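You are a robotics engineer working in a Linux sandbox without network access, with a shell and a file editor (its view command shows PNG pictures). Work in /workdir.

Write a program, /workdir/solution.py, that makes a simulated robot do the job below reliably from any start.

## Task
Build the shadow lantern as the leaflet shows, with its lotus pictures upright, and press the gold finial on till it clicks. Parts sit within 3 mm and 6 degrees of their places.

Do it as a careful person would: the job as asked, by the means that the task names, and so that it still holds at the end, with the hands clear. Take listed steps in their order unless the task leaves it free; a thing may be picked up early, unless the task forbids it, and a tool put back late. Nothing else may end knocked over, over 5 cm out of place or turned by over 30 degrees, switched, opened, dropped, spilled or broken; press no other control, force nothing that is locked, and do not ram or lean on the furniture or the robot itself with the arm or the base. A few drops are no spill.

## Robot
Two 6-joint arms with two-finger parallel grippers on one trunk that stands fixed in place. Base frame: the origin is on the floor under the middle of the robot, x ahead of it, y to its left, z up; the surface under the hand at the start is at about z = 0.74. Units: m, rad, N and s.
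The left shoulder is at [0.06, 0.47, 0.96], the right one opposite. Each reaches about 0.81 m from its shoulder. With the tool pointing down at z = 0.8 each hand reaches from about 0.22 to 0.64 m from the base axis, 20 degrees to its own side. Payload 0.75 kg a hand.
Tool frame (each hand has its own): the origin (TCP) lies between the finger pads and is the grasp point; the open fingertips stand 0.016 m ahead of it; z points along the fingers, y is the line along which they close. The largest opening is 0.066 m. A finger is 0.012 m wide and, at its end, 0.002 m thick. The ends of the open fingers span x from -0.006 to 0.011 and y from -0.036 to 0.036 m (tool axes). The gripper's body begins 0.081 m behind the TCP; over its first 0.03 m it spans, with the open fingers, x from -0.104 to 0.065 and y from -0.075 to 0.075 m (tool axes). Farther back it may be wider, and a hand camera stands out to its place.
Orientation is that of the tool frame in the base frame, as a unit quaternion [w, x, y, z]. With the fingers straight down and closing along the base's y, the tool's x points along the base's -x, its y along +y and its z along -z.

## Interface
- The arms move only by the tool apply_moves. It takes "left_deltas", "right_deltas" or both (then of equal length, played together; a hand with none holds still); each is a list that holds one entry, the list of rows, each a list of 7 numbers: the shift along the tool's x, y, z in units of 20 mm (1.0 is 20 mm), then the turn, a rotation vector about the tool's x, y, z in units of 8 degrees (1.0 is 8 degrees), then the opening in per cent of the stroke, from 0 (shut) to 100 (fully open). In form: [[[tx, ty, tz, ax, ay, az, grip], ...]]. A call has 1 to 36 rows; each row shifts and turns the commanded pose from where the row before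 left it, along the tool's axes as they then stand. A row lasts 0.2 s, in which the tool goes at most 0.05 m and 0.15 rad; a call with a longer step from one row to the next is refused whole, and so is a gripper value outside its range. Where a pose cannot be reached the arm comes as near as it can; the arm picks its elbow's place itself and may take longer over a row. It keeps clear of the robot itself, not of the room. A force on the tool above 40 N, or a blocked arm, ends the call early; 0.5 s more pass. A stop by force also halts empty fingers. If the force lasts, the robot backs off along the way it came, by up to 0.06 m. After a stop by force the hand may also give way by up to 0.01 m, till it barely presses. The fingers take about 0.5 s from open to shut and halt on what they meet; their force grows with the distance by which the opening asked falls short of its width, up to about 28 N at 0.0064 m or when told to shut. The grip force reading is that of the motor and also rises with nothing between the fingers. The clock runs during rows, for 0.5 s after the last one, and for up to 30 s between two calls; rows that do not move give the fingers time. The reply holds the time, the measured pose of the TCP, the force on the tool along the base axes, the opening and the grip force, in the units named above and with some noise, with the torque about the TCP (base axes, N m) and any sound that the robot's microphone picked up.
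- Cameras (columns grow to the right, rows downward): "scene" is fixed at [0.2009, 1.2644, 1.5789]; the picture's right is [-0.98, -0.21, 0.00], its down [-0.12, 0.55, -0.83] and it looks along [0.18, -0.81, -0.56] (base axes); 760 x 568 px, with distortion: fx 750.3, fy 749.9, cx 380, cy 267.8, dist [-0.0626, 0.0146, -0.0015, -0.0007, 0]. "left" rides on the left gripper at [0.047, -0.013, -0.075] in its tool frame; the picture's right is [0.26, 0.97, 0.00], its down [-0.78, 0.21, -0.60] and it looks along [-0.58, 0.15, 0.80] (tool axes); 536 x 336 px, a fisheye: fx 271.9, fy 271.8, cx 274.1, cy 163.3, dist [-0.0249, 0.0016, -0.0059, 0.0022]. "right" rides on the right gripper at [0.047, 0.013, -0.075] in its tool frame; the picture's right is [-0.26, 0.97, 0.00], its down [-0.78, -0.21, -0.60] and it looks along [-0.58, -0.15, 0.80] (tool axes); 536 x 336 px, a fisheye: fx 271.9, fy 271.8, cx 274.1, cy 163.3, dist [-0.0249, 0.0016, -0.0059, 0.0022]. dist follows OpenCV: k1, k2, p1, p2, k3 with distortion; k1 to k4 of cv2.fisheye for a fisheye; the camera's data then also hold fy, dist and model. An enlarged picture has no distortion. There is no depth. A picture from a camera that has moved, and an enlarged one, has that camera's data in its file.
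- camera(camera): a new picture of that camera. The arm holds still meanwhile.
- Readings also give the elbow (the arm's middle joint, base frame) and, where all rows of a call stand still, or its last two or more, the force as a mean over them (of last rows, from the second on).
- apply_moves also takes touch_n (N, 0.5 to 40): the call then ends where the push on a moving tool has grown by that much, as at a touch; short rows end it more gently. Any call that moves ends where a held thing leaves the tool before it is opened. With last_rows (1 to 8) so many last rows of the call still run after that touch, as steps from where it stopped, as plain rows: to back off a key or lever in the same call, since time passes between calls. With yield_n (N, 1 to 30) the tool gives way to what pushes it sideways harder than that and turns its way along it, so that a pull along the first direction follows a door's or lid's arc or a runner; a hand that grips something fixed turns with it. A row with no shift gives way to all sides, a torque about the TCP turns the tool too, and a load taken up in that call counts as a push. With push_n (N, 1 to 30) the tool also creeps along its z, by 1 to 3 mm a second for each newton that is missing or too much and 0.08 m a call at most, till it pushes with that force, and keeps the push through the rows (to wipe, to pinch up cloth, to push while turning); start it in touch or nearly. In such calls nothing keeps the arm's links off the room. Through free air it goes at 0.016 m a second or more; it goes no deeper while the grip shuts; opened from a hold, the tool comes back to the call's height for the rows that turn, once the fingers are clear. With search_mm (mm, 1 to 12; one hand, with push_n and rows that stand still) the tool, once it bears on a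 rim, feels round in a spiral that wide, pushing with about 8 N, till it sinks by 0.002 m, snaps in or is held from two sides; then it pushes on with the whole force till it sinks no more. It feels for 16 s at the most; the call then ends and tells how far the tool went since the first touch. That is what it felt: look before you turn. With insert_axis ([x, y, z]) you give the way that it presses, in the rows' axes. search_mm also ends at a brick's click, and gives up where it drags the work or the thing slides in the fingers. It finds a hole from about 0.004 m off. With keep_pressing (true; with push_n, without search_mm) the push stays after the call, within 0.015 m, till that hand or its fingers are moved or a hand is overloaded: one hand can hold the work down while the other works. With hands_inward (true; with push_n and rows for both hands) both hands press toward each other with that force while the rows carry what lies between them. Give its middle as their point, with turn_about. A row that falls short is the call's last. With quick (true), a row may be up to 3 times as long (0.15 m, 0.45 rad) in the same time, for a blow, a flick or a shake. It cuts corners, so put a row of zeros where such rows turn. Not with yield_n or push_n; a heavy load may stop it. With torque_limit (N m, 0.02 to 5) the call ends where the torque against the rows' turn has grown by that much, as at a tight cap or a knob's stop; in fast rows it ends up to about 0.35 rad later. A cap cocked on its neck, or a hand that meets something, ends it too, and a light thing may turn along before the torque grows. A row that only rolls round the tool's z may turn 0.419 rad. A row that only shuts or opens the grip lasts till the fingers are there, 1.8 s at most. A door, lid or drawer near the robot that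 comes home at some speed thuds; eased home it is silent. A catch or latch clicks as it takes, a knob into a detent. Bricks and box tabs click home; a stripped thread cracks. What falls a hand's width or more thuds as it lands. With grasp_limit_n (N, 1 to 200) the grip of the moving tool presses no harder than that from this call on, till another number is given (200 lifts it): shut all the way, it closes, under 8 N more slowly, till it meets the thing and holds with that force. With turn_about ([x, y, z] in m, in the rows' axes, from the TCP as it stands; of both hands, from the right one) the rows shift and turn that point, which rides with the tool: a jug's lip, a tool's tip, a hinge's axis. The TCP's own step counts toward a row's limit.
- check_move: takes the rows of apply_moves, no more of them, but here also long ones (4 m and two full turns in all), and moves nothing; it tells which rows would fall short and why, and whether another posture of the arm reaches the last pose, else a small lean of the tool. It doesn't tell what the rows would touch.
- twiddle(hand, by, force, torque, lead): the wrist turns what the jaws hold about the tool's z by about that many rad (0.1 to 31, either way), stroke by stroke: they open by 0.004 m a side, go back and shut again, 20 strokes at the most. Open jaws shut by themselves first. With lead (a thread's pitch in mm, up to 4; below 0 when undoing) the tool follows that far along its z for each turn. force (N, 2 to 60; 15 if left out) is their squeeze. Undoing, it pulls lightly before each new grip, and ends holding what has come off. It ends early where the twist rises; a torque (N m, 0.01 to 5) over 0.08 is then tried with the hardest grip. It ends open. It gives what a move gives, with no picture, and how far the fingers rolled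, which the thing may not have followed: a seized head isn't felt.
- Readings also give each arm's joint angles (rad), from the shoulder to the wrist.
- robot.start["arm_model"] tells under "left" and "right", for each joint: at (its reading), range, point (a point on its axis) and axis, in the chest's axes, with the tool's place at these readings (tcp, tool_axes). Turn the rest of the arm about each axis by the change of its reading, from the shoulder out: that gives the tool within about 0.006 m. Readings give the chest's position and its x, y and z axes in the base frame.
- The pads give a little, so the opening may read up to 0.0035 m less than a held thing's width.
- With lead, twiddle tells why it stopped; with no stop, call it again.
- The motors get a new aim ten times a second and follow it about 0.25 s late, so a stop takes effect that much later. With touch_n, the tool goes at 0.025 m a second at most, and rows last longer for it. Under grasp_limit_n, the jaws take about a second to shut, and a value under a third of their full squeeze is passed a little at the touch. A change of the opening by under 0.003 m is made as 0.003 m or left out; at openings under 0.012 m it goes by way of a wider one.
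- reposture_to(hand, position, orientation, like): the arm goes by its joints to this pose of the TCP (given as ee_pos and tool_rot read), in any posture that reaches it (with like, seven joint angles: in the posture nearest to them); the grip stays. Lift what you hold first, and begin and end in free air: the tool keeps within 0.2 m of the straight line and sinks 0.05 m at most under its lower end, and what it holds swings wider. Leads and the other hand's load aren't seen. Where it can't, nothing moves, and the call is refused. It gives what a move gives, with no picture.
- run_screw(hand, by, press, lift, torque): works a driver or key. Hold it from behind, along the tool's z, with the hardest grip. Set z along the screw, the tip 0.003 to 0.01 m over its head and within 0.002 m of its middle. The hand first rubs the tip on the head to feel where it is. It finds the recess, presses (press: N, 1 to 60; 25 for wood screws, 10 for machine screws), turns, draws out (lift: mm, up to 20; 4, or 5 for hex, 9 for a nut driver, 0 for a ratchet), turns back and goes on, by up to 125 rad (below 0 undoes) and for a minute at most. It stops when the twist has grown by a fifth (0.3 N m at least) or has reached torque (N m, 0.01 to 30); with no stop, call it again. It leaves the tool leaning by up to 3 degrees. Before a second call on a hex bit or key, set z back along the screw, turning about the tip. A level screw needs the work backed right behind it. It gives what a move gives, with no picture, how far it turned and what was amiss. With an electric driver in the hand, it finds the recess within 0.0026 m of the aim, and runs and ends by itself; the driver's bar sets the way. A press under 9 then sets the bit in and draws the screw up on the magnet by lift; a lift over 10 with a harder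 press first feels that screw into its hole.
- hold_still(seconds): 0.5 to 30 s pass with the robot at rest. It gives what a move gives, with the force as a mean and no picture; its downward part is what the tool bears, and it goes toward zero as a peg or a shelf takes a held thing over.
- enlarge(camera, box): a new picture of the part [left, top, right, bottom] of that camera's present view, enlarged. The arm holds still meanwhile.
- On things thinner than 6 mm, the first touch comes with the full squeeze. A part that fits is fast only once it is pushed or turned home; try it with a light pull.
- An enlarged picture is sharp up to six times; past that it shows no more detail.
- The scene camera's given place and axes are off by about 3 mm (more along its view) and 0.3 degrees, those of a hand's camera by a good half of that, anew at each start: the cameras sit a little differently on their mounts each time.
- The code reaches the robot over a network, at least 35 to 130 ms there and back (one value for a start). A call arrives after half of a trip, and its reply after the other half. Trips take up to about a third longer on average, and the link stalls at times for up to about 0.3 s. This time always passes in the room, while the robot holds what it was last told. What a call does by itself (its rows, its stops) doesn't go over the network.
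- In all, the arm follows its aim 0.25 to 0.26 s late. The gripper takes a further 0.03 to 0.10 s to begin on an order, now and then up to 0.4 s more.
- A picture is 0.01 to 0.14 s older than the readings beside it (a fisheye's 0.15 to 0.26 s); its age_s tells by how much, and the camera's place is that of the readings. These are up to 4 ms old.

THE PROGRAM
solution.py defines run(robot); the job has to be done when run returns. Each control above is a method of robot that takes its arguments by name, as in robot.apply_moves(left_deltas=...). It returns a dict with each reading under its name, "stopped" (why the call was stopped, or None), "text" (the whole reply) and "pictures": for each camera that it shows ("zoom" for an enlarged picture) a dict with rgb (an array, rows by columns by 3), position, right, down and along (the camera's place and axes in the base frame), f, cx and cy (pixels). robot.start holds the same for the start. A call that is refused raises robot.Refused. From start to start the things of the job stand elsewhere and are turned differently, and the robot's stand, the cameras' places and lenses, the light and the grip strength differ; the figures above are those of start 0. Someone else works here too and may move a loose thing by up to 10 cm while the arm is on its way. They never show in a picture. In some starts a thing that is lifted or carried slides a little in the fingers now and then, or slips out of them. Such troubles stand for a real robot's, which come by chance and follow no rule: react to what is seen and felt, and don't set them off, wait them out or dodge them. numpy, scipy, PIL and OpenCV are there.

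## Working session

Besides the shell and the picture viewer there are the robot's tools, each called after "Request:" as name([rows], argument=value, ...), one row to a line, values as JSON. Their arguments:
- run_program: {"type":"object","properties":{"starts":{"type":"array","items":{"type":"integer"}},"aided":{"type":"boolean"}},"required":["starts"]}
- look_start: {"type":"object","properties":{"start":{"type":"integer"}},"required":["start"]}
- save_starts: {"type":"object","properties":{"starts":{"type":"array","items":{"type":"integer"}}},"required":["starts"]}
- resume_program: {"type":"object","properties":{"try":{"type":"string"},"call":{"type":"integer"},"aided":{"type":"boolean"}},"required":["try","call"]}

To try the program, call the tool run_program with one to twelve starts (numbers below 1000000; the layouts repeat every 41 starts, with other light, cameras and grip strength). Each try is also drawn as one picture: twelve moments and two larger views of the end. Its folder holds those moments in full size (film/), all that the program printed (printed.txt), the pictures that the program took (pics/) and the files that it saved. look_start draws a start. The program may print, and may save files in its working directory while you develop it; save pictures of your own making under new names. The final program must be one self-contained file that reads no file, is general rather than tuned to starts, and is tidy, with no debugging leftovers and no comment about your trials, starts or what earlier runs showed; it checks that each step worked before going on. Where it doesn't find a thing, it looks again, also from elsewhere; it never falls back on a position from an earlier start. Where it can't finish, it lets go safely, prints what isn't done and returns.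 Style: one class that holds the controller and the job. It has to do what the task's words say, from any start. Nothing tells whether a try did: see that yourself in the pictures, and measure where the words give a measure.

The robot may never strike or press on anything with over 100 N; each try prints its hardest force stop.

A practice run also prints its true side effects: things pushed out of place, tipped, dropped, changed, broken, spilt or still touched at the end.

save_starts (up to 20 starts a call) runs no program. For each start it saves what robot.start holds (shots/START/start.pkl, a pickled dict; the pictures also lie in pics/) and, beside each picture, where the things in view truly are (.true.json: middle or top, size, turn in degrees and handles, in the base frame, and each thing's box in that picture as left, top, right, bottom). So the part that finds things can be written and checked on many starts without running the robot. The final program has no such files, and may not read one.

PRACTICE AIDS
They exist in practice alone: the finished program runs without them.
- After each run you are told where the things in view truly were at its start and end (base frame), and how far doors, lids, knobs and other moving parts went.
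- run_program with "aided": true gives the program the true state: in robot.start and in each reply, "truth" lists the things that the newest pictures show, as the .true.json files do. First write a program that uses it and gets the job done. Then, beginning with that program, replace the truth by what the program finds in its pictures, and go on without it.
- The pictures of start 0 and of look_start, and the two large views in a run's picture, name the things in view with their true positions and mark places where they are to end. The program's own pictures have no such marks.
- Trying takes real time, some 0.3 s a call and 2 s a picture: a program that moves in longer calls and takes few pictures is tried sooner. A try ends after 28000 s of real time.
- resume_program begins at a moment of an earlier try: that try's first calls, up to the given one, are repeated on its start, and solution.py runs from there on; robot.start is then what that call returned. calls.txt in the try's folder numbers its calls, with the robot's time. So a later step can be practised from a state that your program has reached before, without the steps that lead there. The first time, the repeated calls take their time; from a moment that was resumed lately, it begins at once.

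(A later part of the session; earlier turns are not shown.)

```bash
cd /workdir && cat src/b_vision.py src/c_kinds.py
```

```text
# Vision: models are sought by their outlines and then fitted to the edges in the pictures.

def colour_maps(image):
    """How much each pixel looks like each of the colours; gold turns greenish where it mirrors something blue."""
    hue, saturation, value = np.moveaxis(cv2.cvtColor(image, cv2.COLOR_RGB2HSV), -1, 0)
    hue = (hue + 90) % 360 - 90
    lit = ramp(value, 0.06, 0.14)
    warm = ramp(hue, 16, 26) * ramp(hue, 80, 65) * lit
    greenish = ramp(hue, 55, 70) * ramp(hue, 170, 150) * ramp(saturation, 0.15, 0.3) * lit
    return [ramp(hue, -45, -30) * ramp(hue, 24, 14) * ramp(saturation, 0.18, 0.3) * lit,
            warm * ramp(saturation, 0.12, 0.22),
            ramp(saturation - 0.08 * warm, 0.28, 0.15) * ramp(value, 0.2, 0.35),
            np.maximum(warm * ramp(saturation, 0.38, 0.58), greenish),
            ramp(value, 0.4, 0.25) * ramp(saturation * value, 0.12, 0.07)]


def make_view(name, picture, pose, blockers, hands):
    image = cv2.GaussianBlur(np.ascontiguousarray(picture["rgb"]), (0, 0), 0.7)
    colours = [np.uint8(255 * shares) for shares in colour_maps(np.float32(image) / 255)]
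    return Record(name=name, pose=pose, parent=None, image=image, colours=colours, blockers=blockers, hands=hands,
                  focal=picture["f"], centre=np.array([picture["cx"], picture["cy"]]))


def project(view, points):
    """Pixels and depths of points."""
    local = (points - view.pose[:3, 3]) @ view.pose[:3, :3]
    depth = np.maximum(local[..., 2], MM)
    return view.focal * local[..., :2] / depth[..., None] + view.centre, depth


def in_picture(view, pixels):
    return np.all((pixels > 4) & (pixels < np.array(view.image.shape[1::-1]) - 5), axis=-1)


def read(image, pixels):
    """The values of an image at some pixels, from 0 to 1."""
    return np.float32(cv2.remap(image, np.float32(pixels), None, cv2.INTER_LINEAR, None, cv2.BORDER_REPLICATE)) / 255


def edge_points(view, thing, scene, count=200):
    """Points on the edges of a thing that the view should show, with their outward normals in the picture."""
    shape, pose = thing.shape, world(thing, view)
    itself, others = body(thing.name, shape, pose), [other for other in scene if other is not thing]
    eye = apply(inverse(pose), view.pose[:3, 3])[0]
    rays = eye - shape.edges[:, 0]
    facing = np.einsum("nkj,nj->nk", shape.edges[:, 2:4], rays / length(rays)[:, None])
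    contour = ((facing[:, 0] > 0) != (facing[:, 1] > 0)) & ~shape.rims
    sharp = (shape.edges[:, 2] * shape.edges[:, 3]).sum(1) < 0.6
    drawn = np.flatnonzero(contour | ((facing.min(1) > 0.1) & (sharp | shape.rims)))
    ends = project(view, apply(pose, shape.edges[drawn, :2]))[0]
    spans = np.append(0, np.cumsum(np.minimum(length(ends[:, 0] - ends[:, 1]), 1500)))
    step = np.clip(spans[-1] / count, 2.5, 2000 / count)
    places = np.interp(np.arange(step / 2, spans[-1], step), spans, np.arange(len(spans)))
    index = drawn[places.astype(int)]
    start, end, _, _, outward = np.moveaxis(shape.edges[index], 1, 0)
    local = start + (end - start) * (places % 1)[:, None]
    across = np.cross(local - eye, end - start)
    across *= (np.where((across * outward).sum(1) < 0, -1, 1) / (length(across) + 1e-12))[:, None]
    points = apply(pose, local)
    pixels, depths = project(view, points)
    normals = (across @ pose[:3, :3].T @ view.pose[:3, :3])[:, :2]
    seen = in_picture(view, pixels) & (depths > 0.02)
    expected = (seen & contour[index]).sum()
    seen[seen] = ~hidden(view.pose[:3, 3], points[seen], [itself, *others, *view.blockers])
    beyond = apply(pose, eye + 2 * (local + across * MM - eye))[seen]
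    telling = (contour[index[seen]] & ~hidden(view.pose[:3, 3], beyond, [itself])) | shape.rims[index[seen]]
    return Record(view=view, thing=thing, local=local[seen], points=points[seen], pixels=pixels[seen],
                  scale=view.focal / depths[seen], normals=(normals / (length(normals)[:, None] + 1e-12))[seen],
                  colours=shape.colours[index[seen]], rims=shape.rims[index[seen]], telling=telling,
                  expected=expected)


def match(edges, reach):
    """Finds for each edge point the best edge in the picture within reach (in metres) along its normal."""
    view, normals = edges.view, edges.normals
    edges.reach = int(np.clip(reach * np.median(edges.scale), 3, 40))
    steps = np.arange(-edges.reach - 3, edges.reach + 4.0)
    lines = edges.pixels[:, None] + normals[:, None] * steps[:, None]
    sideways = normals[:, None, ::-1] * [1.5, -1.5]
    profiles = sum(read(view.image, lines + k * sideways) for k in (-1, 0, 1)) / 3
    contrast = length(profiles[:, 4:-2] - profiles[:, 2:-4])
    inside = read(view.image, lines - normals[:, None] * 1.8 * MM * edges.scale[:, None, None])
    gold = edges.colours == GOLD
    own_colour = np.choose(edges.colours[:, None], colour_maps(profiles))[:, 1:-5]
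    own_colour = np.maximum(own_colour, colour_maps(inside)[GOLD][:, 1:-5] * (gold & ~edges.rims)[:, None])
    quality = ramp(contrast / (0.15 + profiles[:, 3:-3].max(2)), 0, 0.15) * (0.1 + 0.9 * own_colour)
    brightness, paleness = profiles.sum(2), profiles.min(2) / (profiles.max(2) + 0.01)
    quality[edges.rims & ~gold] *= (brightness[:, 5:-1] < brightness[:, 1:-5])[edges.rims & ~gold]
    quality[edges.rims & gold] *= ramp(paleness[:, 5:-1] - paleness[:, 1:-5], 0.04, 0.12)[edges.rims & gold]
    peaks = (contrast[:, 1:-1] >= contrast[:, :-2]) & (contrast[:, 1:-1] > contrast[:, 2:])
    scores = quality[:, 1:-1] * peaks * np.exp(-(steps[4:-4] / edges.reach) ** 2)
    rows, best = np.arange(len(scores)), scores.argmax(1) + 1
    before, peak, after = (contrast[rows, best + k] for k in (-1, 0, 1))
    fine = np.clip(0.5 * (before - after) / np.minimum(before - 2 * peak + after, -1e-6), -0.5, 0.5)
    edges.offsets = steps[best + 3] + fine
    edges.weights = quality[rows, best] * (scores.max(1) > 0) * (quality[rows, best] > 0.2)
    return edges


def matches(views, things, scene, reach):
    found = [edge_points(view, thing, scene) for view in views for thing in things]
    return [match(edges, reach) for edges in found if len(edges.points) > 2]


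def fit(views, things, free, scene, reaches=(6 * MM, 3 * MM, 1.5 * MM, 0.8 * MM)):
    """Moves the free nodes, given with the spread of their six coordinates, till the things match the views."""
    nodes = [node for node, _ in free]
    starts = np.array([node.pose for node in nodes])
    prior = np.concatenate([spread for _, spread in free]) ** -2.0
    for reach in reaches:
        found = matches(views, things, scene, reach)
        for round_ in range(5):
            normal = np.diag(prior)
            pull = prior * difference(starts, np.array([node.pose for node in nodes])).ravel()
            for edges in found:
                view, points = edges.view, apply(world(edges.thing, edges.view), edges.local)
                pixels, depths = project(view, points)
                misses = ((edges.pixels - pixels) * edges.normals).sum(1) + edges.offsets
                outward = (edges.normals * (pixels - view.centre)).sum(1)
                slopes = np.column_stack([view.focal * edges.normals, -outward]) / depths[:, None]
                slopes = slopes @ view.pose[:3, :3].T
                jacobian = np.zeros((len(points), len(prior)))
                for k, node in enumerate(nodes):
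                    sign = int(rides_on(edges.thing, node)) - int(view is node)
                    if sign:
                        axes = np.eye(3) if node.parent is None else world(node.parent)[:3, :3]
                        levers = np.cross(points - world(node)[:3, 3], slopes)
                        jacobian[:, 6 * k:6 * k + 6] = sign * np.hstack([slopes @ axes, levers @ axes])
                noise = max(0.6, 0.15 * MM * edges.scale.mean(), edges.reach / 3 * 0.7 ** round_)
                weights = 0.3 * edges.weights / (noise + misses ** 2 / noise) ** 2
                normal = normal + jacobian.T @ (jacobian * weights[:, None])
                pull = pull + jacobian.T @ (weights * misses)
            for node, change in zip(nodes, np.linalg.solve(normal, pull).reshape(-1, 6)):
                node.pose = nudged(node.pose, change)


def agreement(views, things, scene):
    """The share of the things' outlines and rims that the views bear out."""
    hits = total = expected = 0
    for edges in matches(views, things, scene, MM):
        close = np.abs(edges.offsets) < np.maximum(1, 0.4 * MM * edges.scale)
        hits += (ramp(edges.weights, 0.2, 0.5) * close)[edges.telling].sum()
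        total += edges.telling.sum()
        expected += edges.expected
    return hits / max(total, 0.3 * expected, 20)


def seek(views, things, scene, poses, shifts, margin):
    """Tries the first thing at all poses and shifts; returns the poses, each at its best shift, best first."""
    moves = shifts if things[0].parent is None else shifts @ world(things[0].parent)[:3, :3].T
    results = []
    for pose in poses:
        things[0].pose = pose
        contrast, total = np.zeros(len(shifts)), 10
        for view, thing in product(views, things):
            edges = edge_points(view, thing, scene, 80)
            for colour in set(edges.colours[edges.telling]):
                use = edges.telling & (edges.colours == colour)
                pixels = project(view, edges.points[use, None] + moves)[0]
                step = (edges.normals * np.maximum(margin * edges.scale, 2)[:, None])[use, None]
                change = read(view.colours[colour], pixels - step) - read(view.colours[colour], pixels + step)
                contrast += (change * in_picture(view, pixels)).sum(0)
                total += use.sum()
        results.append((contrast.max() / total, shift(*shifts[contrast.argmax()]) @ pose))
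    return [pose for _, pose in sorted(results, key=lambda result: -result[0])]


def patches(views, colour, height, size, scene, count):
    """The places above the table where the views agree on a patch of this colour and size that is not yet known."""
    cell = 0.004
    places = np.stack(np.meshgrid(np.arange(0.17, 0.9, cell), np.arange(-0.58, 0.7, cell), TABLE + height), -1)[:, :, 0]
    votes, voters = np.zeros((2, *places.shape[:2]), np.float32)
    for view in views:
        unknown = np.full(view.image.shape[:2], 255, np.uint8)
        for thing in [*scene, *view.blockers]:
            for item in thing.shape.solids:
                pixels, depths = project(view, apply(world(thing), item.corners))
                if depths.min() > 0.01:
                    cv2.fillConvexPoly(unknown, cv2.convexHull(pixels.round().astype(np.int32)), 0)
        pixels = project(view, places)[0]
        valid = read(cv2.erode(unknown, np.ones((5, 5))), pixels) * in_picture(view, pixels)
        votes += valid * read(view.colours[colour], pixels)
        voters += valid
    cells = round(size / cell) | 1
    shares = votes / (voters + 0.5)
    scores = cv2.blur(shares, (cells, cells)) - 0.7 * cv2.blur(shares, (3 * cells, 3 * cells))
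    found = []
    while len(found) < count and scores.max() > 0.12:
        found.append(places[np.unravel_index(scores.argmax(), scores.shape)])
        scores[length(places - found[-1]) < max(size, 0.03)] = 0
    return found


# Helpers for looking.

LOOSE_THINGS = [body("loose things", model(solid(block(2000, 3000, 600, LAYER / MM, 500), spacing=3000)))]
UNSURVEYED = [body("unsurveyed table", model(solid(block(900, 2000, 600, 925, 620), spacing=3000))),
              body("unsurveyed back", model(solid(block(500, 2000, 600, 1020, 830), spacing=3000)))]


def spread(level, height, tilt, yaw):
    """How far a pose may be off: along x and y and along z in millimetres, in tilt and in yaw in degrees."""
    return np.array([level * MM, level * MM, height * MM, tilt * DEGREE, tilt * DEGREE, yaw * DEGREE])


def yawed(pose, first, last, step):
    """A pose turned about the vertical through its origin by a range of angles in degrees."""
    return [nudged(pose, [0, 0, 0, 0, 0, angle * DEGREE]) for angle in np.arange(first, last + step / 2, step)]


def leaning(pose):
    """A pose, and others that lean a little to each side."""
    return [nudged(pose, [0, 0, 0, x * DEGREE, y * DEGREE, 0]) for x, y in ((0, 0), (2, 0), (-2, 0), (0, 2), (0, -2))]


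def around(centre, radius):
    """Points that mark out a level square."""
    return centre + radius * np.array([[0, 0, 0], [1, 0, 0], [-1, 0, 0], [0, 1, 0], [0, -1, 0]])


def middle(thing):
    return apply(world(thing), thing.shape.centre)[0]


def outline(thing, margin=0.0):
    """The corners of a box round a thing."""
    ends = zip(thing.shape.low - margin, thing.shape.high + margin)
    return apply(world(thing), np.array(list(product(*ends))))


def make_arm(name, start):
    picture = start["pictures"][name]
    camera = shift(*picture["position"])
    camera[:3, :3] = Rotation.from_matrix(np.column_stack([picture[k] for k in ("right", "down", "along")])).as_matrix()
    mount = inverse(read_pose(start, name)) @ camera
    return Record(name=name, shoulder=np.array([0.06, 0.47 if name == "left" else -0.47, 0.96]), parent=None,
                  offsets=np.zeros(6), given_mount=mount, mount=mount, lens=picture, load=None, grip=100,
                  rising=np.ones(6, int), lag=np.zeros((2, 6)), reserved=[], stopped=False)


def read_pose(reply, name):
    pose = shift(*reply[name + "_ee_pos"])
    pose[:3, :3] = Rotation.from_quat(np.roll(reply[name + "_tool_rot"], -1)).as_matrix()
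    return pose


def lens_pixels(arm, cameras, points):
    """Where points lie in the hand camera's own fisheye picture."""
    local = apply(inverse(cameras), points)
    radii = length(local[..., :2])[..., None] + 1e-9
    angles = local[..., :2] / radii * np.arctan2(radii, local[..., 2:])
    return arm.lens["f"] * angles + [arm.lens["cx"], arm.lens["cy"]]


def in_band(arm, cameras, points):
    """Which points lie in the band of the hand camera's view that the fingers leave free."""
    across, down = np.moveaxis(lens_pixels(arm, cameras, points), -1, 0)
    return (np.abs(across - arm.lens["cx"]) < 0.66 * arm.lens["f"]) & (down > 0) & (down < arm.lens["cy"])


def directions(eyes, points):
    rays = eyes[..., None, :] - points
    return rays / length(rays)[..., None]


def novelty(arm, centre, earlier):
    """A merit for cameras that look at a point from other sides and postures than earlier ones."""
    def merit(cameras, postures):
        before = (forward(arm, np.array(earlier)) @ arm.mount)[:, :3, 3]
        sides = length(directions(cameras[:, :3, 3], centre) - directions(before, centre)[:, 0])
        return (2 * sides + 0.6 * np.minimum(length(postures[:, None] - np.array(earlier)), 2.5)).min(1)
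    return merit if earlier else None


def showing(views, thing, scene, count=5):
    """The views that show a thing best."""
    points = apply(world(thing), (thing.shape.corners[::3] + thing.shape.centre) / 2)
    ratings = []
    for view in views:
        pixels, depths = project(view, points)
        seen = in_picture(view, pixels)
        seen[seen] = ~hidden(view.pose[:3, 3], points[seen], [x for x in scene if x is not thing] + view.blockers)
        ratings.append(seen.mean() * view.focal / length(points.mean(0) - view.pose[:3, 3]))
    return [views[k] for k in np.argsort(ratings)[::-1][:count] if ratings[k] > 0]


def resting(shape, rotation, x, y, floor):
    """The pose in which a shape, so turned, has its middle over a point and just touches the floor."""
    pose = shift(*(np.array([x, y, 0]) - apply(rotation, shape.centre)[0])) @ rotation
    corners = apply(pose, shape.corners)
    return shift(z=(floor(corners) - corners[:, Z]).max()) @ pose


def stances(tilts, period=360, step=30):
    """Rotations by which a part may lie: tilts of its axis and turns about the vertical, in degrees."""
    return [turn(Z, yaw * DEGREE) @ turn(X, tilt * DEGREE)
            for tilt in tilts for yaw in (range(0, period, step) if tilt % 180 or period < 360 else [0])]


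# The kinds of parts and the ways to hold them.

def turns(count):
    return turn(Z, np.arange(count) * 2 * np.pi / count)


def grasps(depth, *holds, swivels=(0,)):
    """Poses of the tool in a part's frame. A hold gives x and z of the point between the pads, which lies depth
    ahead of the TCP, and the first and last tilt of the tool; all in millimetres and degrees."""
    return np.array([turn(Z, swivel * DEGREE) @ shift(x * MM, 0, z * MM) @ turn(Y, np.pi + tilt * DEGREE)
                     @ turn(Z, flip) @ shift(-3 * MM, 0, -depth * MM)
                     for x, z, first, last in holds for tilt in range(first, last + 1, 15)
                     for swivel in swivels for flip in (0, np.pi)])


def opening(kind, slack):
    """The width, in whole millimetres, that leaves some slack on either side of a part."""
    return min(round(kind.thickness + 2 * slack), round(STROKE / MM))


def clear_of(tools, height):
    """How far the tool has to rise from each pose for its fingers to be above a height."""
    return height - apply(tools, fingers(0, 0).corners)[..., Z].min(-1)


def headroom(tools, shape, pose, mouth=0.0):
    """How far above each pose of the tool it is free to travel, both with and without the part at its pose."""
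    heights = apply(pose, shape.corners)[:, Z]
    return np.maximum(clear_of(tools, max(heights.max(), LAYER)), max(LAYER - heights.min(), mouth)) + 0.022


def make_seat(name, parent, x, y, z, yaw, mouth):
    """The place of a part on its parent; mouth is how far above it the two first meet."""
    return Record(name=name, kind=KINDS[name], shape=KINDS[name].shape, parent=parent, mouth=mouth * MM, part=None,
                  ready=True, pose=shift(x * MM, y * MM, z * MM) @ turn(Z, yaw * DEGREE))


# A cue is the colour, height and size of a patch that gives a part away. Turns are those that leave it looking the
# same, drops the heights above its seat at which it may be let go, and squeeze the hardest grip that it bears.
KINDS = {
    "tea light": Record(shape=LIGHT, cue=(WHITE, 0.025, 0.022), stances=stances((0, 70, 90)), turns=turns(24),
                        grasps=grasps(10, (0, 25, 0, 135)), thickness=30, squeeze=200, drops=(3, 7, 11), slender=False),
    "drum": Record(shape=DRUM, cue=(GOLD, 0.06, 0.045), stances=stances((0, 10, 17)), turns=turns(24),
                   grasps=grasps(4, (0, 42, 0, 75)), thickness=58, squeeze=6, drops=(0,), slender=False),
    "post": Record(shape=POST, cue=(RED, 0.015, 0.014), stances=stances([90], step=8), turns=turns(4),
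                   grasps=grasps(3, (0, 128, 0, 75), (0, 108, 30, 90), (0, 70, 60, 90)),
                   thickness=16, squeeze=200, drops=(0,), slender=True),
    "panel": Record(shape=PANEL, cue=(GOLD, 0.008, 0.08), stances=stances([90], step=8), turns=turns(2),
                    grasps=grasps(4, *[(x, 114, 0, 60) for x in (-25, 0, 25)], (44, 112, 30, 90), (47, 70, 60, 90)),
                    thickness=4, squeeze=200, drops=(0, 12, 24), slender=True),
    "roof": Record(shape=ROOF, cue=(RED, 0.025, 0.12), stances=stances([0], 90, 6), turns=turns(4),
                   grasps=grasps(9, (0, 39, 0, 45), swivels=range(0, 90, 15)),
                   thickness=23, squeeze=200, drops=(0,), slender=False),
    "finial": Record(shape=FINIAL, cue=(GOLD, 0.015, 0.016), stances=stances((0, 90, 110)), turns=turns(24),
                     grasps=grasps(10, (0, 19.5, 0, 135)), thickness=22, squeeze=200, drops=(0,), slender=False),
}
MEETINGS = (shift(*np.array(list(product((0.3, 0.38, 0.46), np.arange(-0.2, 0.3, 0.1), (0.86, 0.94)))).T)[:, None]
            @ turns(24)).reshape(-1, 4, 4)
```

```bash
cd /workdir && cat src/d_motion.py
```

```text
class LanternBuilder:
    """Controls both arms and builds the lantern."""

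    def __init__(self, robot):
        self.robot = robot
        self.random = np.random.default_rng(0)
        self.arms = [make_arm(name, robot.start) for name in ("left", "right")]
        self.things = []
        self.keep_out = UNSURVEYED
        self.base = body("base", BASE)
        self.parts = [Record(name=f"{name} {k + 1}", kind=kind, shape=kind.shape, pose=None, parent=None)
                      for (name, kind), count in zip(KINDS.items(), (2, 1, 4, 4, 1, 1)) for k in range(count)]
        self.seats = [*[make_seat("tea light", self.base, x, 0, 7.5, 0, 20) for x in (-27, 27)],
                      make_seat("drum", self.base, 0, 0, 66, 0, 52),
                      *[make_seat("post", self.base, x, y, 7.5, 0, 20) for x, y in CORNERS],
                      *[make_seat("panel", self.base, 0, y, 27.3, 0, 135) for y in (-55, 55)],
                      *[make_seat("panel", self.base, x, 0, 27.3, 90, 135) for x in (-55, 55)],
                      make_seat("roof", self.base, 0, 0, 147.5, 0, 15),
                      make_seat("finial", self.base, 0, 0, 191.5, 0, 9)]
        self.seats[-1].ready = False
        self.clicked = False
        self.note(robot.start)

    # Moving the arms.

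    def note(self, reply):
        """Takes over the readings of a reply."""
        for arm in self.arms:
            arm.reading = read_pose(reply, arm.name)
            arm.angles = reply[arm.name + "_joint angles"]
            arm.width = reply[arm.name + "_width"]
            arm.push = reply[arm.name + "_contact_force"][Z]
            arm.joints = solve(arm, arm.reading) + arm.offsets
            arm.pose = forward(arm, arm.joints)
        for sound in re.findall(r"\b(snap|click|pop)\b", reply.get("text", "")):
            self.clicked = sound != "pop" and self.seats[-1].ready
        self.reply = reply

    def other(self, arm):
        return self.arms[arm is self.arms[0]]

    def nearest(self, point):
        return min(self.arms, key=lambda arm: length(arm.shoulder - point))

    def bodies(self, arm, joints=None):
        width = round(arm.width / MM)
        shapes = UPPER_ARM, FOREARM, gripper(width, width)
        poses = links(arm, arm.joints if joints is None else joints)
        return [body(arm.name, shape, pose) for shape, pose in zip(shapes, poses)]

    def obstacles(self, *ignored):
        return FURNITURE + [thing for thing in self.things if not any(rides_on(thing, x) for x in ignored)]

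    def room(self, arm, postures):
        """For each posture, the distance of the arm and its load from everything else."""
        upper, fore, tool = links(arm, postures)
        other = self.other(arm)
        other_arm = [link for joints in [other.joints, *other.reserved] for link in self.bodies(other, joints)]
        obstacles = self.keep_out + self.obstacles(arm) + other_arm
        gaps = [clearance(self.bodies(arm)[2].shape, tool, obstacles), clearance(FOREARM, fore, obstacles),
                clearance(UPPER_ARM, upper, other_arm)]
        if arm.load:
            gaps.append(clearance(arm.load.shape, tool @ arm.load.pose, obstacles))
        return np.min(gaps, axis=0)

    def synchronise(self, arm):
        """Gives the arm an absolute aim near its present pose, so that relative rows start from a known one."""
        tool = shift(z=0.01) @ arm.reading
        self.note(self.robot.reposture_to(hand=arm.name, position=tool[:3, 3].tolist(), like=arm.angles,
                                          orientation=np.roll(Rotation.from_matrix(tool[:3, :3]).as_quat(), 1).tolist()))
        arm.aim, arm.wish, arm.stopped = solve(arm, tool), arm.joints, False

    def follow(self, arm, path, pause=1, **options):
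        """Leads the arm through postures, aiming ahead of each joint by the lag that friction and weight cause."""
        aims = [arm.aim]
        for joints in path:
            arm.rising = np.where(np.abs(joints - arm.wish) > 1e-4, joints > arm.wish, arm.rising)
            arm.wish = joints
            aim = joints - arm.offsets - sag(joints) + np.choose(arm.rising, arm.lag + [-FRICTION, FRICTION])
            count = int(rows_needed(forward(arm, np.array([aims[-1], aim])))[0]) + 1
            aims.extend(np.linspace(aims[-1], aim, count + 1)[1:])
        arm.aim = aims[-1]
        tools = forward(arm, np.array(aims + [arm.aim] * pause))
        steps = difference(inverse(tools[:-1]) @ tools[1:], np.eye(4))
        rows = np.column_stack([steps[:, :3] / 0.02, steps[:, 3:] / (8 * DEGREE), np.full(len(steps), arm.grip)])
        for first in range(0, len(rows), 36):
            self.note(self.robot.apply_moves(**{arm.name + "_deltas": [rows[first:first + 36].tolist()]}, **options))
            if self.reply["stopped"]:
                arm.aim, arm.wish, arm.stopped = arm.joints - arm.offsets, arm.joints, True
                raise RuntimeError(f"the {arm.name} arm was stopped: {self.reply['stopped']}")

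    def route(self, arm, goal, margin):
        """The stops of a free way to a posture, or None."""
        ends = np.array([arm.wish, goal])
        tools = forward(arm, ends)
        end_gaps = self.room(arm, ends)
        lifted = solve(arm, shift(z=np.array([[0.03], [0.07], [0.12], [0.18]])) @ tools).reshape(-1, 6)
        share = self.random.choice([0, 0.5, 1], (60, 1))
        raised = ends[0] + share * (goal - ends[0]) + self.random.normal([0, -0.35, 0.1, 0, 0, 0], 0.25, (60, 6))
        stops = np.vstack([lifted, raised, HOME])
        stops = np.vstack([ends, stops[np.isfinite(strain(stops))]])

        def free(postures):
            away = length(forward(arm, postures)[:, None, :3, 3] - tools[:, :3, 3])
            return self.room(arm, postures) >= np.minimum(margin, (0.8 * end_gaps - MM + 0.08 * away).min(1))

        if free(between(*ends)).all():
            return [goal]
        stops = stops[free(stops)]
        costs = length((stops[:, None] - stops) * [1, 1, 1, 0.4, 0.4, 0.2]) + 0.2
        costs[0, 1] = 0
        cleared = set()
        for _ in range(80):
            before = dijkstra(costs, indices=0, return_predecessors=True)[1]
            if before[1] < 0:
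                break
            chain = [1]
            while chain[0]:
                chain.insert(0, before[chain[0]])
            for leg in zip(chain, chain[1:]):
                if leg not in cleared and not free(between(*stops[list(leg)])).all():
                    costs[leg] = 0
                    break
                cleared.add(leg)
            else:
                return list(stops[chain[1:]])
        return None

    def travel(self, arm, goal, pause=0):
        """Takes the arm to a posture on a free way; tells whether there was one."""
        stops = self.route(arm, goal, 0.02) or self.route(arm, goal, 0.01)
        if stops:
            arm.lag[:] = 0
            self.follow(arm, np.vstack([paced(arm, *leg) for leg in zip([arm.wish] + stops, stops)]), pause)
        return bool(stops)

    def reach(self, arm, joints):
        if not self.travel(arm, joints):
            raise RuntimeError(f"the {arm.name} arm has no free way")

    def park(self, arm):
        if np.abs(arm.wish - HOME).max() > 0.1:
            self.reach(arm, HOME)

    def glide(self, arm, tool, step=0.005, pause=1):
        """Moves the tool in a straight line."""
        start = forward(arm, arm.wish)
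        change = difference(tool, start)
        count = int(max(length(change[:3]), 0.15 * length(change[3:])) / step) + 1
        path = [nudged(start, change * (k + 1) / count) for k in range(count)]
        self.follow(arm, solve(arm, np.array(path)), pause)

    def learn(self, arm, gain):
        """Corrects the lag of the joints, for the way each last turned, by a share of their present miss."""
        arm.lag[arm.rising, range(6)] += gain * (arm.wish - arm.joints)
        arm.lag = np.clip(arm.lag, -0.025, 0.025)

    def settle(self, arm, tool, start, point=np.zeros(3), least=1):
        """Strokes the tool from start to a pose at least so many times, till a point of it arrives on target."""
        goal = solve(arm, tool)
        back = solve(arm, start) - goal
        back = np.copysign(np.maximum(np.abs(back), 0.6 * FRICTION), back)
        for stroke in range(6):
            self.follow(arm, goal + np.outer([1, 1, 0.75, 0.5, 0.25, 0], back), pause=3)
            self.learn(arm, 1 / (1.3 + stroke))
            if stroke + 1 >= least and length((apply(arm.pose, point) - apply(tool, point)) * [1, 1, 0.5]) < 1.1 * MM:
                break

    def wiggle(self, arm):
        """Presses the foot of the load gently to all sides, so that it slides off a chamfer."""
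        forces = np.vstack([0.6 * turns(8)[[*range(8), 0], :3, X], np.zeros(3)])
        self.follow(arm, arm.wish + yielding(arm, arm.wish, arm.load.pose[:3, 3], forces), pause=3)

    def lower(self, arm, tool, step):
        """Lowers the tool to a pose step by step, wiggling where the load is held up; tells whether it got there."""
        free, wiggles = arm.push, 0
        for _ in range(40):
            height, held_up = arm.pose[Z, 3] - tool[Z, 3], arm.push > free + 3
            if height < (3 if held_up else 1.5) * MM or (held_up and wiggles):
                break
            if held_up:
                self.wiggle(arm)
            else:
                self.learn(arm, 0.4 * (not wiggles))
                self.glide(arm, shift(z=max(height - step, -MM)) @ tool, 0.004, pause=3)
            wiggles = int(held_up)
        return height < 3 * MM

    def open_fingers(self, arm, width):
        """Sets the fingers to a width in millimetres."""
        arm.grip = 100 * width * MM / STROKE
        for _ in range(4):
            if abs(arm.width / MM - width) > 2.5:
                self.follow(arm, [], pause=2)

    def holds(self, arm, part):
        return part.kind.thickness / 2 < arm.width / MM < part.kind.thickness + 3

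    def grip(self, arm, part):
        """Shuts the fingers on a part and makes it the arm's load."""
        arm.grip = 0
        for _ in range(4):
            before = arm.width
            self.follow(arm, [], pause=2, grasp_limit_n=part.kind.squeeze)
            if abs(arm.width - before) < 0.7 * MM:
                break
        if not self.holds(arm, part):
            self.open_fingers(arm, opening(part.kind, 8))
            raise RuntimeError(f"the {arm.name} hand missed the {part.name}")
        attach(part, arm)
        arm.load = part

    def release(self, arm):
        part, arm.load = arm.load, None
        if part.parent is arm:
            attach(part, None)
        self.open_fingers(arm, self.widest(part, arm.pose))

    # Looking.

    def enlarge(self, arm, left, top, size):
        picture = self.robot.enlarge(camera=arm.name, box=[left, top, left + size, top + size])["pictures"]["zoom"]
        width = round(arm.width / MM)
        blockers = [body("fingers", fingers(width, width), arm.pose), PLATFORM, *self.bodies(self.other(arm))]
        return make_view(arm.name, picture, arm.pose @ arm.mount, blockers, {x.name: x.pose for x in self.arms})

    def snap(self, arm, points):
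        """An enlarged picture of the part of the hand camera's view that holds the points."""
        frame = np.array(arm.lens["rgb"].shape[1::-1])
        pixels = np.clip(lens_pixels(arm, arm.pose @ arm.mount, points), 0, frame)
        size = int(np.clip(np.ptp(pixels, axis=0).max(), frame[0] / 6, frame[1]))
        left, top = np.clip((pixels.min(0) + pixels.max(0) - size) / 2, 0, frame - size).astype(int).tolist()
        return self.enlarge(arm, left, top, size)

    def panorama(self, arm):
        """Enlarged pictures of the band of the hand camera's view that lies beyond the fingers."""
        size, middle = round(0.72 * arm.lens["f"]), round(arm.lens["cx"])
        return [self.enlarge(arm, left, 0, size) for left in (middle + size // 16 - size, middle - size // 16)]

    def vantage(self, arm, points, distance, slopes, merit=None, ignored=()):
        """Takes the hand camera where it sees the points from about a distance, at a slope from the vertical within
        a range of degrees; merit rates the candidate cameras and postures. Tells whether it got there."""
        count = 4000
        bearings, rolls = self.random.uniform(-np.pi, np.pi, (2, count))
        ranges = self.random.uniform(1, 1.4, count)
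        cameras = (shift(*points.mean(0)) @ turn(Z, bearings) @ turn(Y, np.pi - self.random.uniform(*slopes, count) * DEGREE)
                   @ shift(z=-distance * ranges) @ turn(Z, rolls) @ turn(X, -19 * DEGREE))
        postures = solve(arm, cameras @ inverse(arm.mount))
        costs = 0.3 * strain(postures) + 2 * ranges + 0.25 * length(postures - arm.wish)
        usable = np.isfinite(costs)
        if not usable.any():
            return False
        cameras, postures, costs = cameras[usable], postures[usable], costs[usable]
        if merit:
            costs -= merit(cameras, postures)
        best = []
        for batch in np.array_split(np.argsort(costs), len(costs) // 150 + 1):
            if len(best) < 60:
                best.extend(batch[self.room(arm, postures[batch]) > 0.025])
        best = np.array(best[:60], int)
        blockers = [thing for thing in self.things if thing not in ignored] + self.bodies(self.other(arm))
        costs[best] += [6 * hidden(cameras[k, :3, 3], points, blockers).mean() for k in best]
        return any(self.travel(arm, postures[k], pause=2) for k in best[np.argsort(costs[best])][:4])

    def look_round(self, arm, focus, frame, distance, slopes, count, ignored):
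        """Pictures of the frame points from different sides, taken where the focus points are in plain view."""
        views, earlier = [], []
        for _ in range(count):
            if self.vantage(arm, focus, distance, slopes, novelty(arm, focus.mean(0), earlier), ignored):
                earlier.append(arm.joints)
                views.append(self.snap(arm, frame))
        return views

    def locate(self, views, things, poses, radius, leeway, tries=2):
        """Seeks the first of the things within a radius of some poses and fits it; returns how well the views agree.
        A held thing is sought in the plane of the pads, any other on the level and at the heights of its leeway."""
        step = max(radius / 10, 1.5 * MM)
        shifts = disc(radius, step)
        if things[0].parent in self.arms:
            shifts = shifts[:, [X, Z, Y]]
        else:
            levels = int(leeway[Z] / (2 * step))
            shifts = np.vstack([shifts + [0, 0, 2 * step * level] for level in range(-levels, levels + 1)])
        scene = self.things + [thing for thing in things if thing not in self.things]
        found, results = seek(views, things, scene, poses, shifts, step), []
        for bonus, things[0].pose in [(0.05, poses[0])] + [(0, pose) for pose in found[:tries]]:
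            copies = [Record(**vars(view)) for view in views]
            free = [(things[0], leeway)] + [(view, spread(0.7, 0.7, 0.15, 0.15)) for view in copies if len(views) > 1]
            fit(copies, things, free, scene, np.geomspace(2.5 * step, 0.8 * MM, 5))
            results.append((agreement(copies, things, scene), bonus, things[0].pose))
        score, _, things[0].pose = max(results, key=lambda result: result[0] + result[1])
        return score

    def examine(self, part, poses, radius):
        """Looks closely at the place where a resting part should be, from more sides if in doubt, and fits it;
        tells whether it is there."""
        part.pose, views = poses[0], []
        arm = self.nearest(middle(part))
        self.park(self.other(arm))
        for enough in 0.65, 0.5:
            focus, frame = (outline(part) + middle(part)) / 2, outline(part, radius + 0.005)
            views += self.look_round(arm, focus, frame, 0.15 + part.shape.radius, (10, 55), 2, [part])
            score = self.locate(views, [part], poses, radius, spread(8, 10, 10, 10), 8)
            if score > enough:
                return True
            part.pose = poses[0]
            if score < 0.25:
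                break
        return False
```

```bash
cd /workdir && cat src/e_survey.py src/f_plan.py
```

```text
    # Calibration and survey.

    def sight_base(self, view, doubt):
        """The pose of the base in a view whose own pose is in doubt by so many metres, or None."""
        trial, results = body("trial", BASE), []
        if self.base in self.things:
            guesses = [yawed(self.base.pose, -12, 12, 6) if doubt > 0.02 else [self.base.pose]]
        else:
            spots = patches([view], RED, 0.027, 0.13, [], 3)
            guesses = [yawed(shift(x, y, TABLE), first, first + 84, 6) for x, y, _ in spots for first in (-45, -135)]
        known, self.things = self.things, []
        for poses in guesses:
            score = self.locate([view], [trial], poses, doubt, spread(30, 30, 5, 5), 3)
            results.append((score, inverse(view.pose) @ trial.pose))
        self.things = known
        score, seen = max(results, key=lambda result: result[0], default=(0, None))
        return seen if score > 0.55 else None

    def adjust(self, sightings):
        """Finds the joint offsets, camera mounts and pose of the base that best explain all sightings of the base;
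        tells whether they do."""
        start = self.base.pose
        priors = np.concatenate([np.full(6, 0.04), spread(2, 2, 0.2, 0.2)] * 2 + [spread(200, 0.01, 0.001, 30)])

        def misses(values):
            result = [values / priors]
            for arm, own in zip(self.arms, values[:24].reshape(2, 12)):
                for joints, seen in sightings[arm.name]:
                    camera = forward(arm, joints + own[:6]) @ nudged(arm.given_mount, own[6:])
                    result.append(difference(camera @ seen, nudged(start, values[24:])) / spread(0.4, 0.4, 0.12, 0.12))
            return np.concatenate(result)

        rough = least_squares(misses, np.zeros(30), x_scale=priors).x
        values = least_squares(misses, rough, x_scale=priors, loss="soft_l1", f_scale=2).x
        self.base.pose = nudged(start, values[24:])
        for arm, own in zip(self.arms, values[:24].reshape(2, 12)):
            arm.wish = arm.wish + own[:6] - arm.offsets
            arm.offsets, arm.mount = own[:6], nudged(arm.given_mount, own[6:])
        self.note(self.reply)
        return np.abs(misses(values)).max() < 8

    def gather_sightings(self, arm, sightings, count):
        """Looks at the base from new postures till the arm has so many sightings; tells whether they all agree."""
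        own, earlier, misses = sightings[arm.name], [], 0
        while len(own) < count:
            found = self.base in self.things
            doubt = 0.06 if len(own) < 2 else 0.03 if len(own) < 4 else 0.012
            centre = self.base.pose[:3, 3] + [0, 0, 0.02] if found else np.array([0.45, 0.07, TABLE])
            points = around(centre, 0.1 + doubt if found else 0.25)
            distance, slopes = (0.27, (0, 55)) if own else (0.36, (0, 35))
            self.vantage(arm, points, distance, slopes, novelty(arm, centre, earlier))
            earlier.append(arm.joints)
            view = self.snap(arm, points)
            seen = self.sight_base(view, doubt)
            misses = misses + 1 if seen is None else 0
            if misses == 4:
                return False
            if seen is not None:
                if not found:
                    guess = view.pose @ seen
                    self.base.pose = shift(*guess[:2, 3], TABLE) @ turn(Z, np.arctan2(guess[Y, X], guess[X, X]))
                    self.things.append(self.base)
                own.append((arm.joints - arm.offsets, seen))
                if not self.adjust(sightings):
                    return False
        return True

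    def calibrate(self):
        """Learns from the base where the tools and cameras truly are. The first arm looks once more at the end, so
        that it shows if the base was moved in between."""
        left, right = self.arms
        for _ in range(4):
            self.things, sightings = [], {arm.name: [] for arm in self.arms}
            self.adjust(sightings)
            for arm, count in (left, 7), (right, 7), (left, 8):
                self.park(self.other(arm))
                if not self.gather_sightings(arm, sightings, count):
                    break
            else:
                return
        raise LookupError("the lantern base was not found")

    def overview(self):
        """Pictures of the whole table, each part of it from several sides."""
        views = []
        for arm in self.arms:
            self.park(self.other(arm))
            side = np.sign(arm.shoulder[Y])
            cells = np.array(list(product(np.arange(0.2, 0.7, 0.04), 0.06 + side * np.arange(0, 0.57, 0.04), [TABLE])))
            earlier = []

            def gain(cameras):
                rays = directions(cameras[:, :3, 3], cells)
                worth = in_band(arm, cameras, cells) * ramp(rays[..., Z], 0.55, 0.8)
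                for seen, old_rays in earlier:
                    worth *= 1 - seen * (1 - 0.4 * ramp(length(rays - old_rays), 0, 0.5))
                return worth

            for x, y in (0.33, 0.4), (0.55, 0.4), (0.55, 0.18), (0.33, 0.18), (0.44, 0.3):
                centre = np.array([[x, 0.06 + side * y, TABLE]])
                if self.vantage(arm, centre, 0.36, (0, 40), lambda cameras, _: 25 * gain(cameras).mean(1)):
                    camera = arm.pose @ arm.mount
                    earlier.append((in_band(arm, camera, cells), directions(camera[:3, 3], cells)))
                    views += self.panorama(arm)
        return views

    def floor(self, points):
        """The height of the table, board or base under each of the points."""
        level = points * [1, 1, 0] + [0, 0, TABLE + 0.005]
        heights = np.full(len(points), TABLE)
        for thing in self.things:
            if thing.shape is BOARD or thing.shape is BASE:
                top = TABLE + (0.01 if thing.shape is BOARD else 0.027)
                heights[outside(thing.shape, apply(inverse(thing.pose), level)) < 0] = top
        return heights

    def spots(self, views, cue, count):
        return patches(views, *cue, [thing for thing in self.things if thing.shape is not BOARD], count)

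    def find(self, part, views):
        """Examines the spots where the views suggest a loose part; takes it into the scene if it is there."""
        for x, y, _ in self.spots(views, part.kind.cue, 3):
            poses = [resting(part.shape, stance, x, y, self.floor) for stance in part.kind.stances]
            if self.examine(part, poses, 0.012 + part.kind.cue[2] / 5):
                self.things.append(part)
                return True
        return False

    def find_board(self, views, kind, rack_shape, slots):
        """Looks for the board whose rack holds the parts of a kind."""
        board = body(kind + " board", BOARD)
        parts = [part for part in self.parts if part.kind is KINDS[kind]]
        group = [board, body(kind + " rack", rack_shape, parent=board), *parts]
        for part, slot in zip(parts, slots):
            part.pose, part.parent = shift(*np.array([*slot, 10]) * MM), board
        results = []
        for x, y, _ in self.spots(views, (WOOD, 0.01, 0.24), 3):
            board.pose = shift(x, y, TABLE) @ turn(Z, -np.pi / 2)
            if self.floor(board.pose[None, :3, 3])[0] == TABLE:
                near = showing(views, board, self.things, 8)
                score = self.locate(near, group, yawed(board.pose, -20, 20, 4), 0.07, spread(10, 2, 0.2, 3), 1)
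                results.append((score, board.pose))
        score, board.pose = max(results, key=lambda result: result[0], default=(0, None))
        if score > 0.45:
            self.things += group

    def find_leaflet(self, views):
        leaflet = body("leaflet", LEAFLET, shift(0.7, self.base.pose[Y, 3], TABLE) @ turn(Z, -np.pi / 2))
        near = showing(views, leaflet, self.things, 8)
        self.locate(near, [leaflet], yawed(leaflet.pose, -24, 24, 6), 0.16, spread(20, 2, 0.3, 5))
        score = self.locate(near, [leaflet], [leaflet.pose], 0.03, spread(10, 2, 0.5, 3))
        if score > 0.3:
            self.things.append(leaflet)

    def relocate(self, thing):
        """Finds the base or a board anew, with what stands in it, in case it has been moved."""
        arm = min(self.arms, key=lambda arm: (arm.load is not None, length(arm.shoulder - middle(thing))))
        group = [thing] + [other for other in self.things if other.parent is thing]
        before, frame = thing.pose, around(middle(thing), thing.shape.radius + 0.1)
        self.park(self.other(arm))
        for _ in range(2):
            views = self.look_round(arm, around(middle(thing), 0.1), frame, 0.36, (0, 50), 2, group)
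            self.locate(views, group, [before, *yawed(before, -30, 30, 5)], 0.11, spread(20, 0.01, 0.001, 5))
            if self.locate(views, group, [thing.pose], 0.02, spread(5, 0.01, 0.001, 3)) > 0.45:
                return
            thing.pose = before

    def take_stock(self):
        """Finds the leaflet, the boards and all parts, looking at the table from new sides while some are missing."""
        views = []
        for _ in range(4):
            views = self.overview() + views[:20]
            known = [thing.name for thing in self.things]
            if "leaflet" not in known:
                self.find_leaflet(views)
            for kind, rack, slots in ("post", POST_RACK, POST_SLOTS), ("panel", PANEL_RACK, PANEL_SLOTS):
                if kind + " board" not in known:
                    self.find_board(views, kind, rack, slots)
            if sum(thing.shape is BOARD or thing.shape is LEAFLET for thing in self.things) == 3:
                self.keep_out = LOOSE_THINGS
                missing = [part for part in self.parts if part not in self.things]
                if all([self.find(part, views) for part in sorted(missing, key=lambda part: -part.shape.radius)]):
                    return
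        raise LookupError("not everything was found on the table")

    # Planning. Costs are infinite where a thing cannot be done.

    def hold_costs(self, arm, part, pose, tools, mouth=0.0, extra=()):
        """The cost of holding a part that is at a pose with the tool at each of some poses, reached from above."""
        flat = tools.reshape(-1, 4, 4)
        lifts = np.outer([0, 0.1, 0.4, 1], headroom(flat, part.shape, pose, mouth))
        postures = solve(arm, shift(z=lifts) @ flat)
        costs = strain(postures).max(0) + np.ptp(postures[..., 3], axis=0) ** 2 + 0.4 * (1 + flat[:, Z, Z])
        costs[costs > 8] = np.inf
        usable = np.isfinite(costs)
        _, fore, tool = links(arm, postures[:, usable].reshape(-1, 6))
        hand, obstacles = gripper(part.kind.thickness, opening(part.kind, 3)), [*self.obstacles(part), *extra]
        gaps = np.minimum(clearance(hand, tool, obstacles, 0.012), clearance(FOREARM, fore, obstacles) - 0.015)
        gaps = gaps.reshape(4, -1).min(0)
        costs[usable] += np.where(gaps > MM, 3 * ramp(gaps, 0.012, 0) ** 3, np.inf)
        return costs.reshape(tools.shape[:-2])

    def widest(self, part, tool):
        """The opening that leaves the most slack round a part without coming too near to anything else."""
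        widths = [opening(part.kind, slack) for slack in (8, 7, 6, 5, 4, 3)]
        gaps = [clearance(fingers(width, width), tool[None], self.obstacles(part), 3 * MM)[0] for width in widths]
        return widths[np.argmax(np.round(gaps, 4))]

    def seating(self, arm, part, holds, seat):
        """For each hold, the least cost of putting the part on a seat, and the pose of the tool as it lets go."""
        drops = shift(z=np.array(part.kind.drops) * MM)
        tools = ((drops @ world(seat))[:, None] @ part.kind.turns).reshape(-1, 1, 4, 4) @ holds
        costs = self.hold_costs(arm, part, world(seat), tools, seat.mouth)
        costs += 0.4 * np.arange(len(drops)).repeat(len(part.kind.turns))[:, None]
        return costs.min(0), tools[costs.argmin(0), range(len(holds))]

    def via_hand(self, giver, part, holds, costs, seat):
        """The best way to pass a part to the other hand in the air."""
        taker, kind = self.other(giver), part.kind
        ends = np.tile(self.seating(taker, part, kind.grasps, seat)[0], len(kind.turns))
        takes = (kind.turns[:, None] @ kind.grasps).reshape(-1, 4, 4)[np.isfinite(ends)]
        backs = shift(z=np.array([0, -0.025, -0.05]))
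        approaches = takes @ backs[:, None]
        taking = strain(solve(taker, MEETINGS[:, None, None] @ approaches)).max(1) + ends[np.isfinite(ends)]
        obstacles = LOOSE_THINGS + self.obstacles(part)
        taking[clearance(part.shape, MEETINGS, obstacles) < 0.025] = np.inf
        hand, ways = gripper(kind.thickness, opening(kind, 8)), []
        for k in [k for k in np.argsort(costs)[:25] if np.isfinite(costs[k]) and len(takes)]:
            gaps = clearance(hand, approaches.reshape(-1, 4, 4), [body("giver", hand, holds[k])]).reshape(3, -1).min(0)
            giving = strain(solve(giver, MEETINGS[:, None] @ holds[k] @ backs)).max(1)
            totals = costs[k] + giving[:, None] + taking + np.where(gaps > 0.01, -30 * gaps, np.inf)
            ways += [(totals[m].min(), k, m, totals[m].argmin()) for m in np.argsort(totals.min(1))[:10]]
        for cost, k, m, t in [way for way in sorted(ways)[:60] if np.isfinite(way[0])]:
            _, fore, tool = links(giver, solve(giver, MEETINGS[[m]] @ holds[k]))
            _, other_fore, other_tool = links(taker, solve(taker, MEETINGS[[m]] @ takes[t]))
            gaps = [clearance(hand, tool, obstacles + [body("taker", FOREARM, other_fore[0])]),
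                    clearance(hand, other_tool, obstacles + [body("giver", FOREARM, fore[0])]),
                    clearance(FOREARM, np.vstack([fore, other_fore]), obstacles)]
            if np.hstack(gaps).min() > 0.025:
                return Record(cost=cost + 2, arm=giver, hold=k, seat=None, tool=tool[0], take=takes[t])
        return Record(cost=np.inf)

    def free_spots(self, part):
        """Poses in which a part can stand or lie on a flat, free piece of the table or of a board."""
        rotations = stances((0, 90)) if part.shape.radius < 0.03 else stances([0])
        poses = np.array([resting(part.shape, rotation, x, y, self.floor)
                          for x, y in product(np.arange(0.26, 0.56, 0.04), np.arange(-0.3, 0.42, 0.04))
                          if np.ptp(self.floor(around([x, y, 0], part.shape.radius))) == 0
                          for rotation in rotations])
        others = [thing for thing in self.things if thing is not part and thing.shape is not BOARD]
        return poses[clearance(part.shape, poses, others, 0.04) > 0.035]

    def via_table(self, giver, part, holds, costs, seat):
        """The best way to put a part down on the table and take it anew."""
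        kind, spots = part.kind, self.free_spots(part)
        later = [] if seat.ready else [body("lantern", LANTERN, self.base.pose)]

        def rough(arm, grasps, costs):
            usable = np.isfinite(costs)
            tools = spots[:, None, None] @ (kind.turns[::2, None] @ grasps[usable])
            slopes = np.where(tools[..., Z, Z] < -0.6, 1 + tools[..., Z, Z], np.inf)
            return (strain(solve(arm, tools)) + slopes + costs[usable]).min((1, 2), initial=np.inf)

        ends = [self.seating(arm, part, kind.grasps, seat)[0] for arm in self.arms]
        guesses = rough(giver, holds, costs) + np.min([rough(arm, kind.grasps, end) for arm, end in zip(self.arms, ends)], 0)
        guesses += 3 * ramp(clearance(part.shape, spots, later, 0.12), 0.12, 0.05)
        ways = [Record(cost=np.inf)]
        while len(ways) < 9 and np.isfinite(guesses).any():
            spot = spots[guesses.argmin()]
            guesses[(length((spots - spot)[:, :3, 3]) < 0.06) & (length((spots - spot)[:, :3, Z]) < 0.7)] = np.inf
            stand = Record(name="stand", pose=spot, parent=None, mouth=0.0)
            firsts, tools = self.seating(giver, part, holds, stand)
            second = min((self.hold_costs(arm, part, spot, spot @ kind.turns[:, None] @ kind.grasps, 0, later) + end).min()
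                         for arm, end in zip(self.arms, ends))
            k = (costs + firsts).argmin()
            ways.append(Record(cost=costs[k] + firsts[k] + second + 2, arm=giver, hold=k, seat=stand, tool=tools[k]))
        return min(ways, key=lambda way: way.cost)

    def plan(self, part, seat, starts):
        """The best way to a seat from some starts, each an arm with holds on the part and their costs."""
        ways = [Record(cost=np.inf)]
        for arm, holds, costs in starts if seat.ready else ():
            ends, tools = self.seating(arm, part, holds, seat)
            k = (costs + ends).argmin()
            ways.append(Record(cost=costs[k] + ends[k], arm=arm, hold=k, seat=seat, tool=tools[k]))
        if min(way.cost for way in ways) > 4.5:
            relay = self.via_hand if part.kind.slender else self.via_table
            ways += [relay(arm, part, holds, costs, seat) for arm, holds, costs in starts if np.isfinite(costs).any()]
        best = min(ways, key=lambda way: way.cost)
        if not np.isfinite(best.cost):
            raise RuntimeError(f"there is no way to bring the {part.name} to its place")
        return best

    def way_out(self, part):
        """How far a part has to rise to be clear of all that stands close round it."""
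        rises = np.arange(0, 0.15, 0.01)
        gaps = clearance(part.shape, shift(z=rises) @ world(part), self.obstacles(part))
        return rises[gaps < 4 * MM].max(initial=0)

    def plan_pick(self, part, seat):
        """The arm and the pose of its tool with which to pick up a part."""
        tools = (world(part) @ part.kind.turns)[:, None] @ part.kind.grasps
        costs = {arm.name: self.hold_costs(arm, part, world(part), tools, self.way_out(part)) for arm in self.arms}
        way = self.plan(part, seat, [(arm, part.kind.grasps, costs[arm.name].min(0)) for arm in self.arms])
        return way.arm, tools[costs[way.arm.name][:, way.hold].argmin(), way.hold]

    def will_be_hemmed_in(self, part):
        """Whether the finished lantern would make it much harder to pick up a part."""
        tools = (world(part) @ part.kind.turns)[:, None] @ part.kind.grasps
        now, later = (min(self.hold_costs(arm, part, world(part), tools, 0, extra).min() for arm in self.arms)
                      for extra in ([], [body("lantern", LANTERN, self.base.pose)]))
        return later > max(now + 0.5, 2)
```

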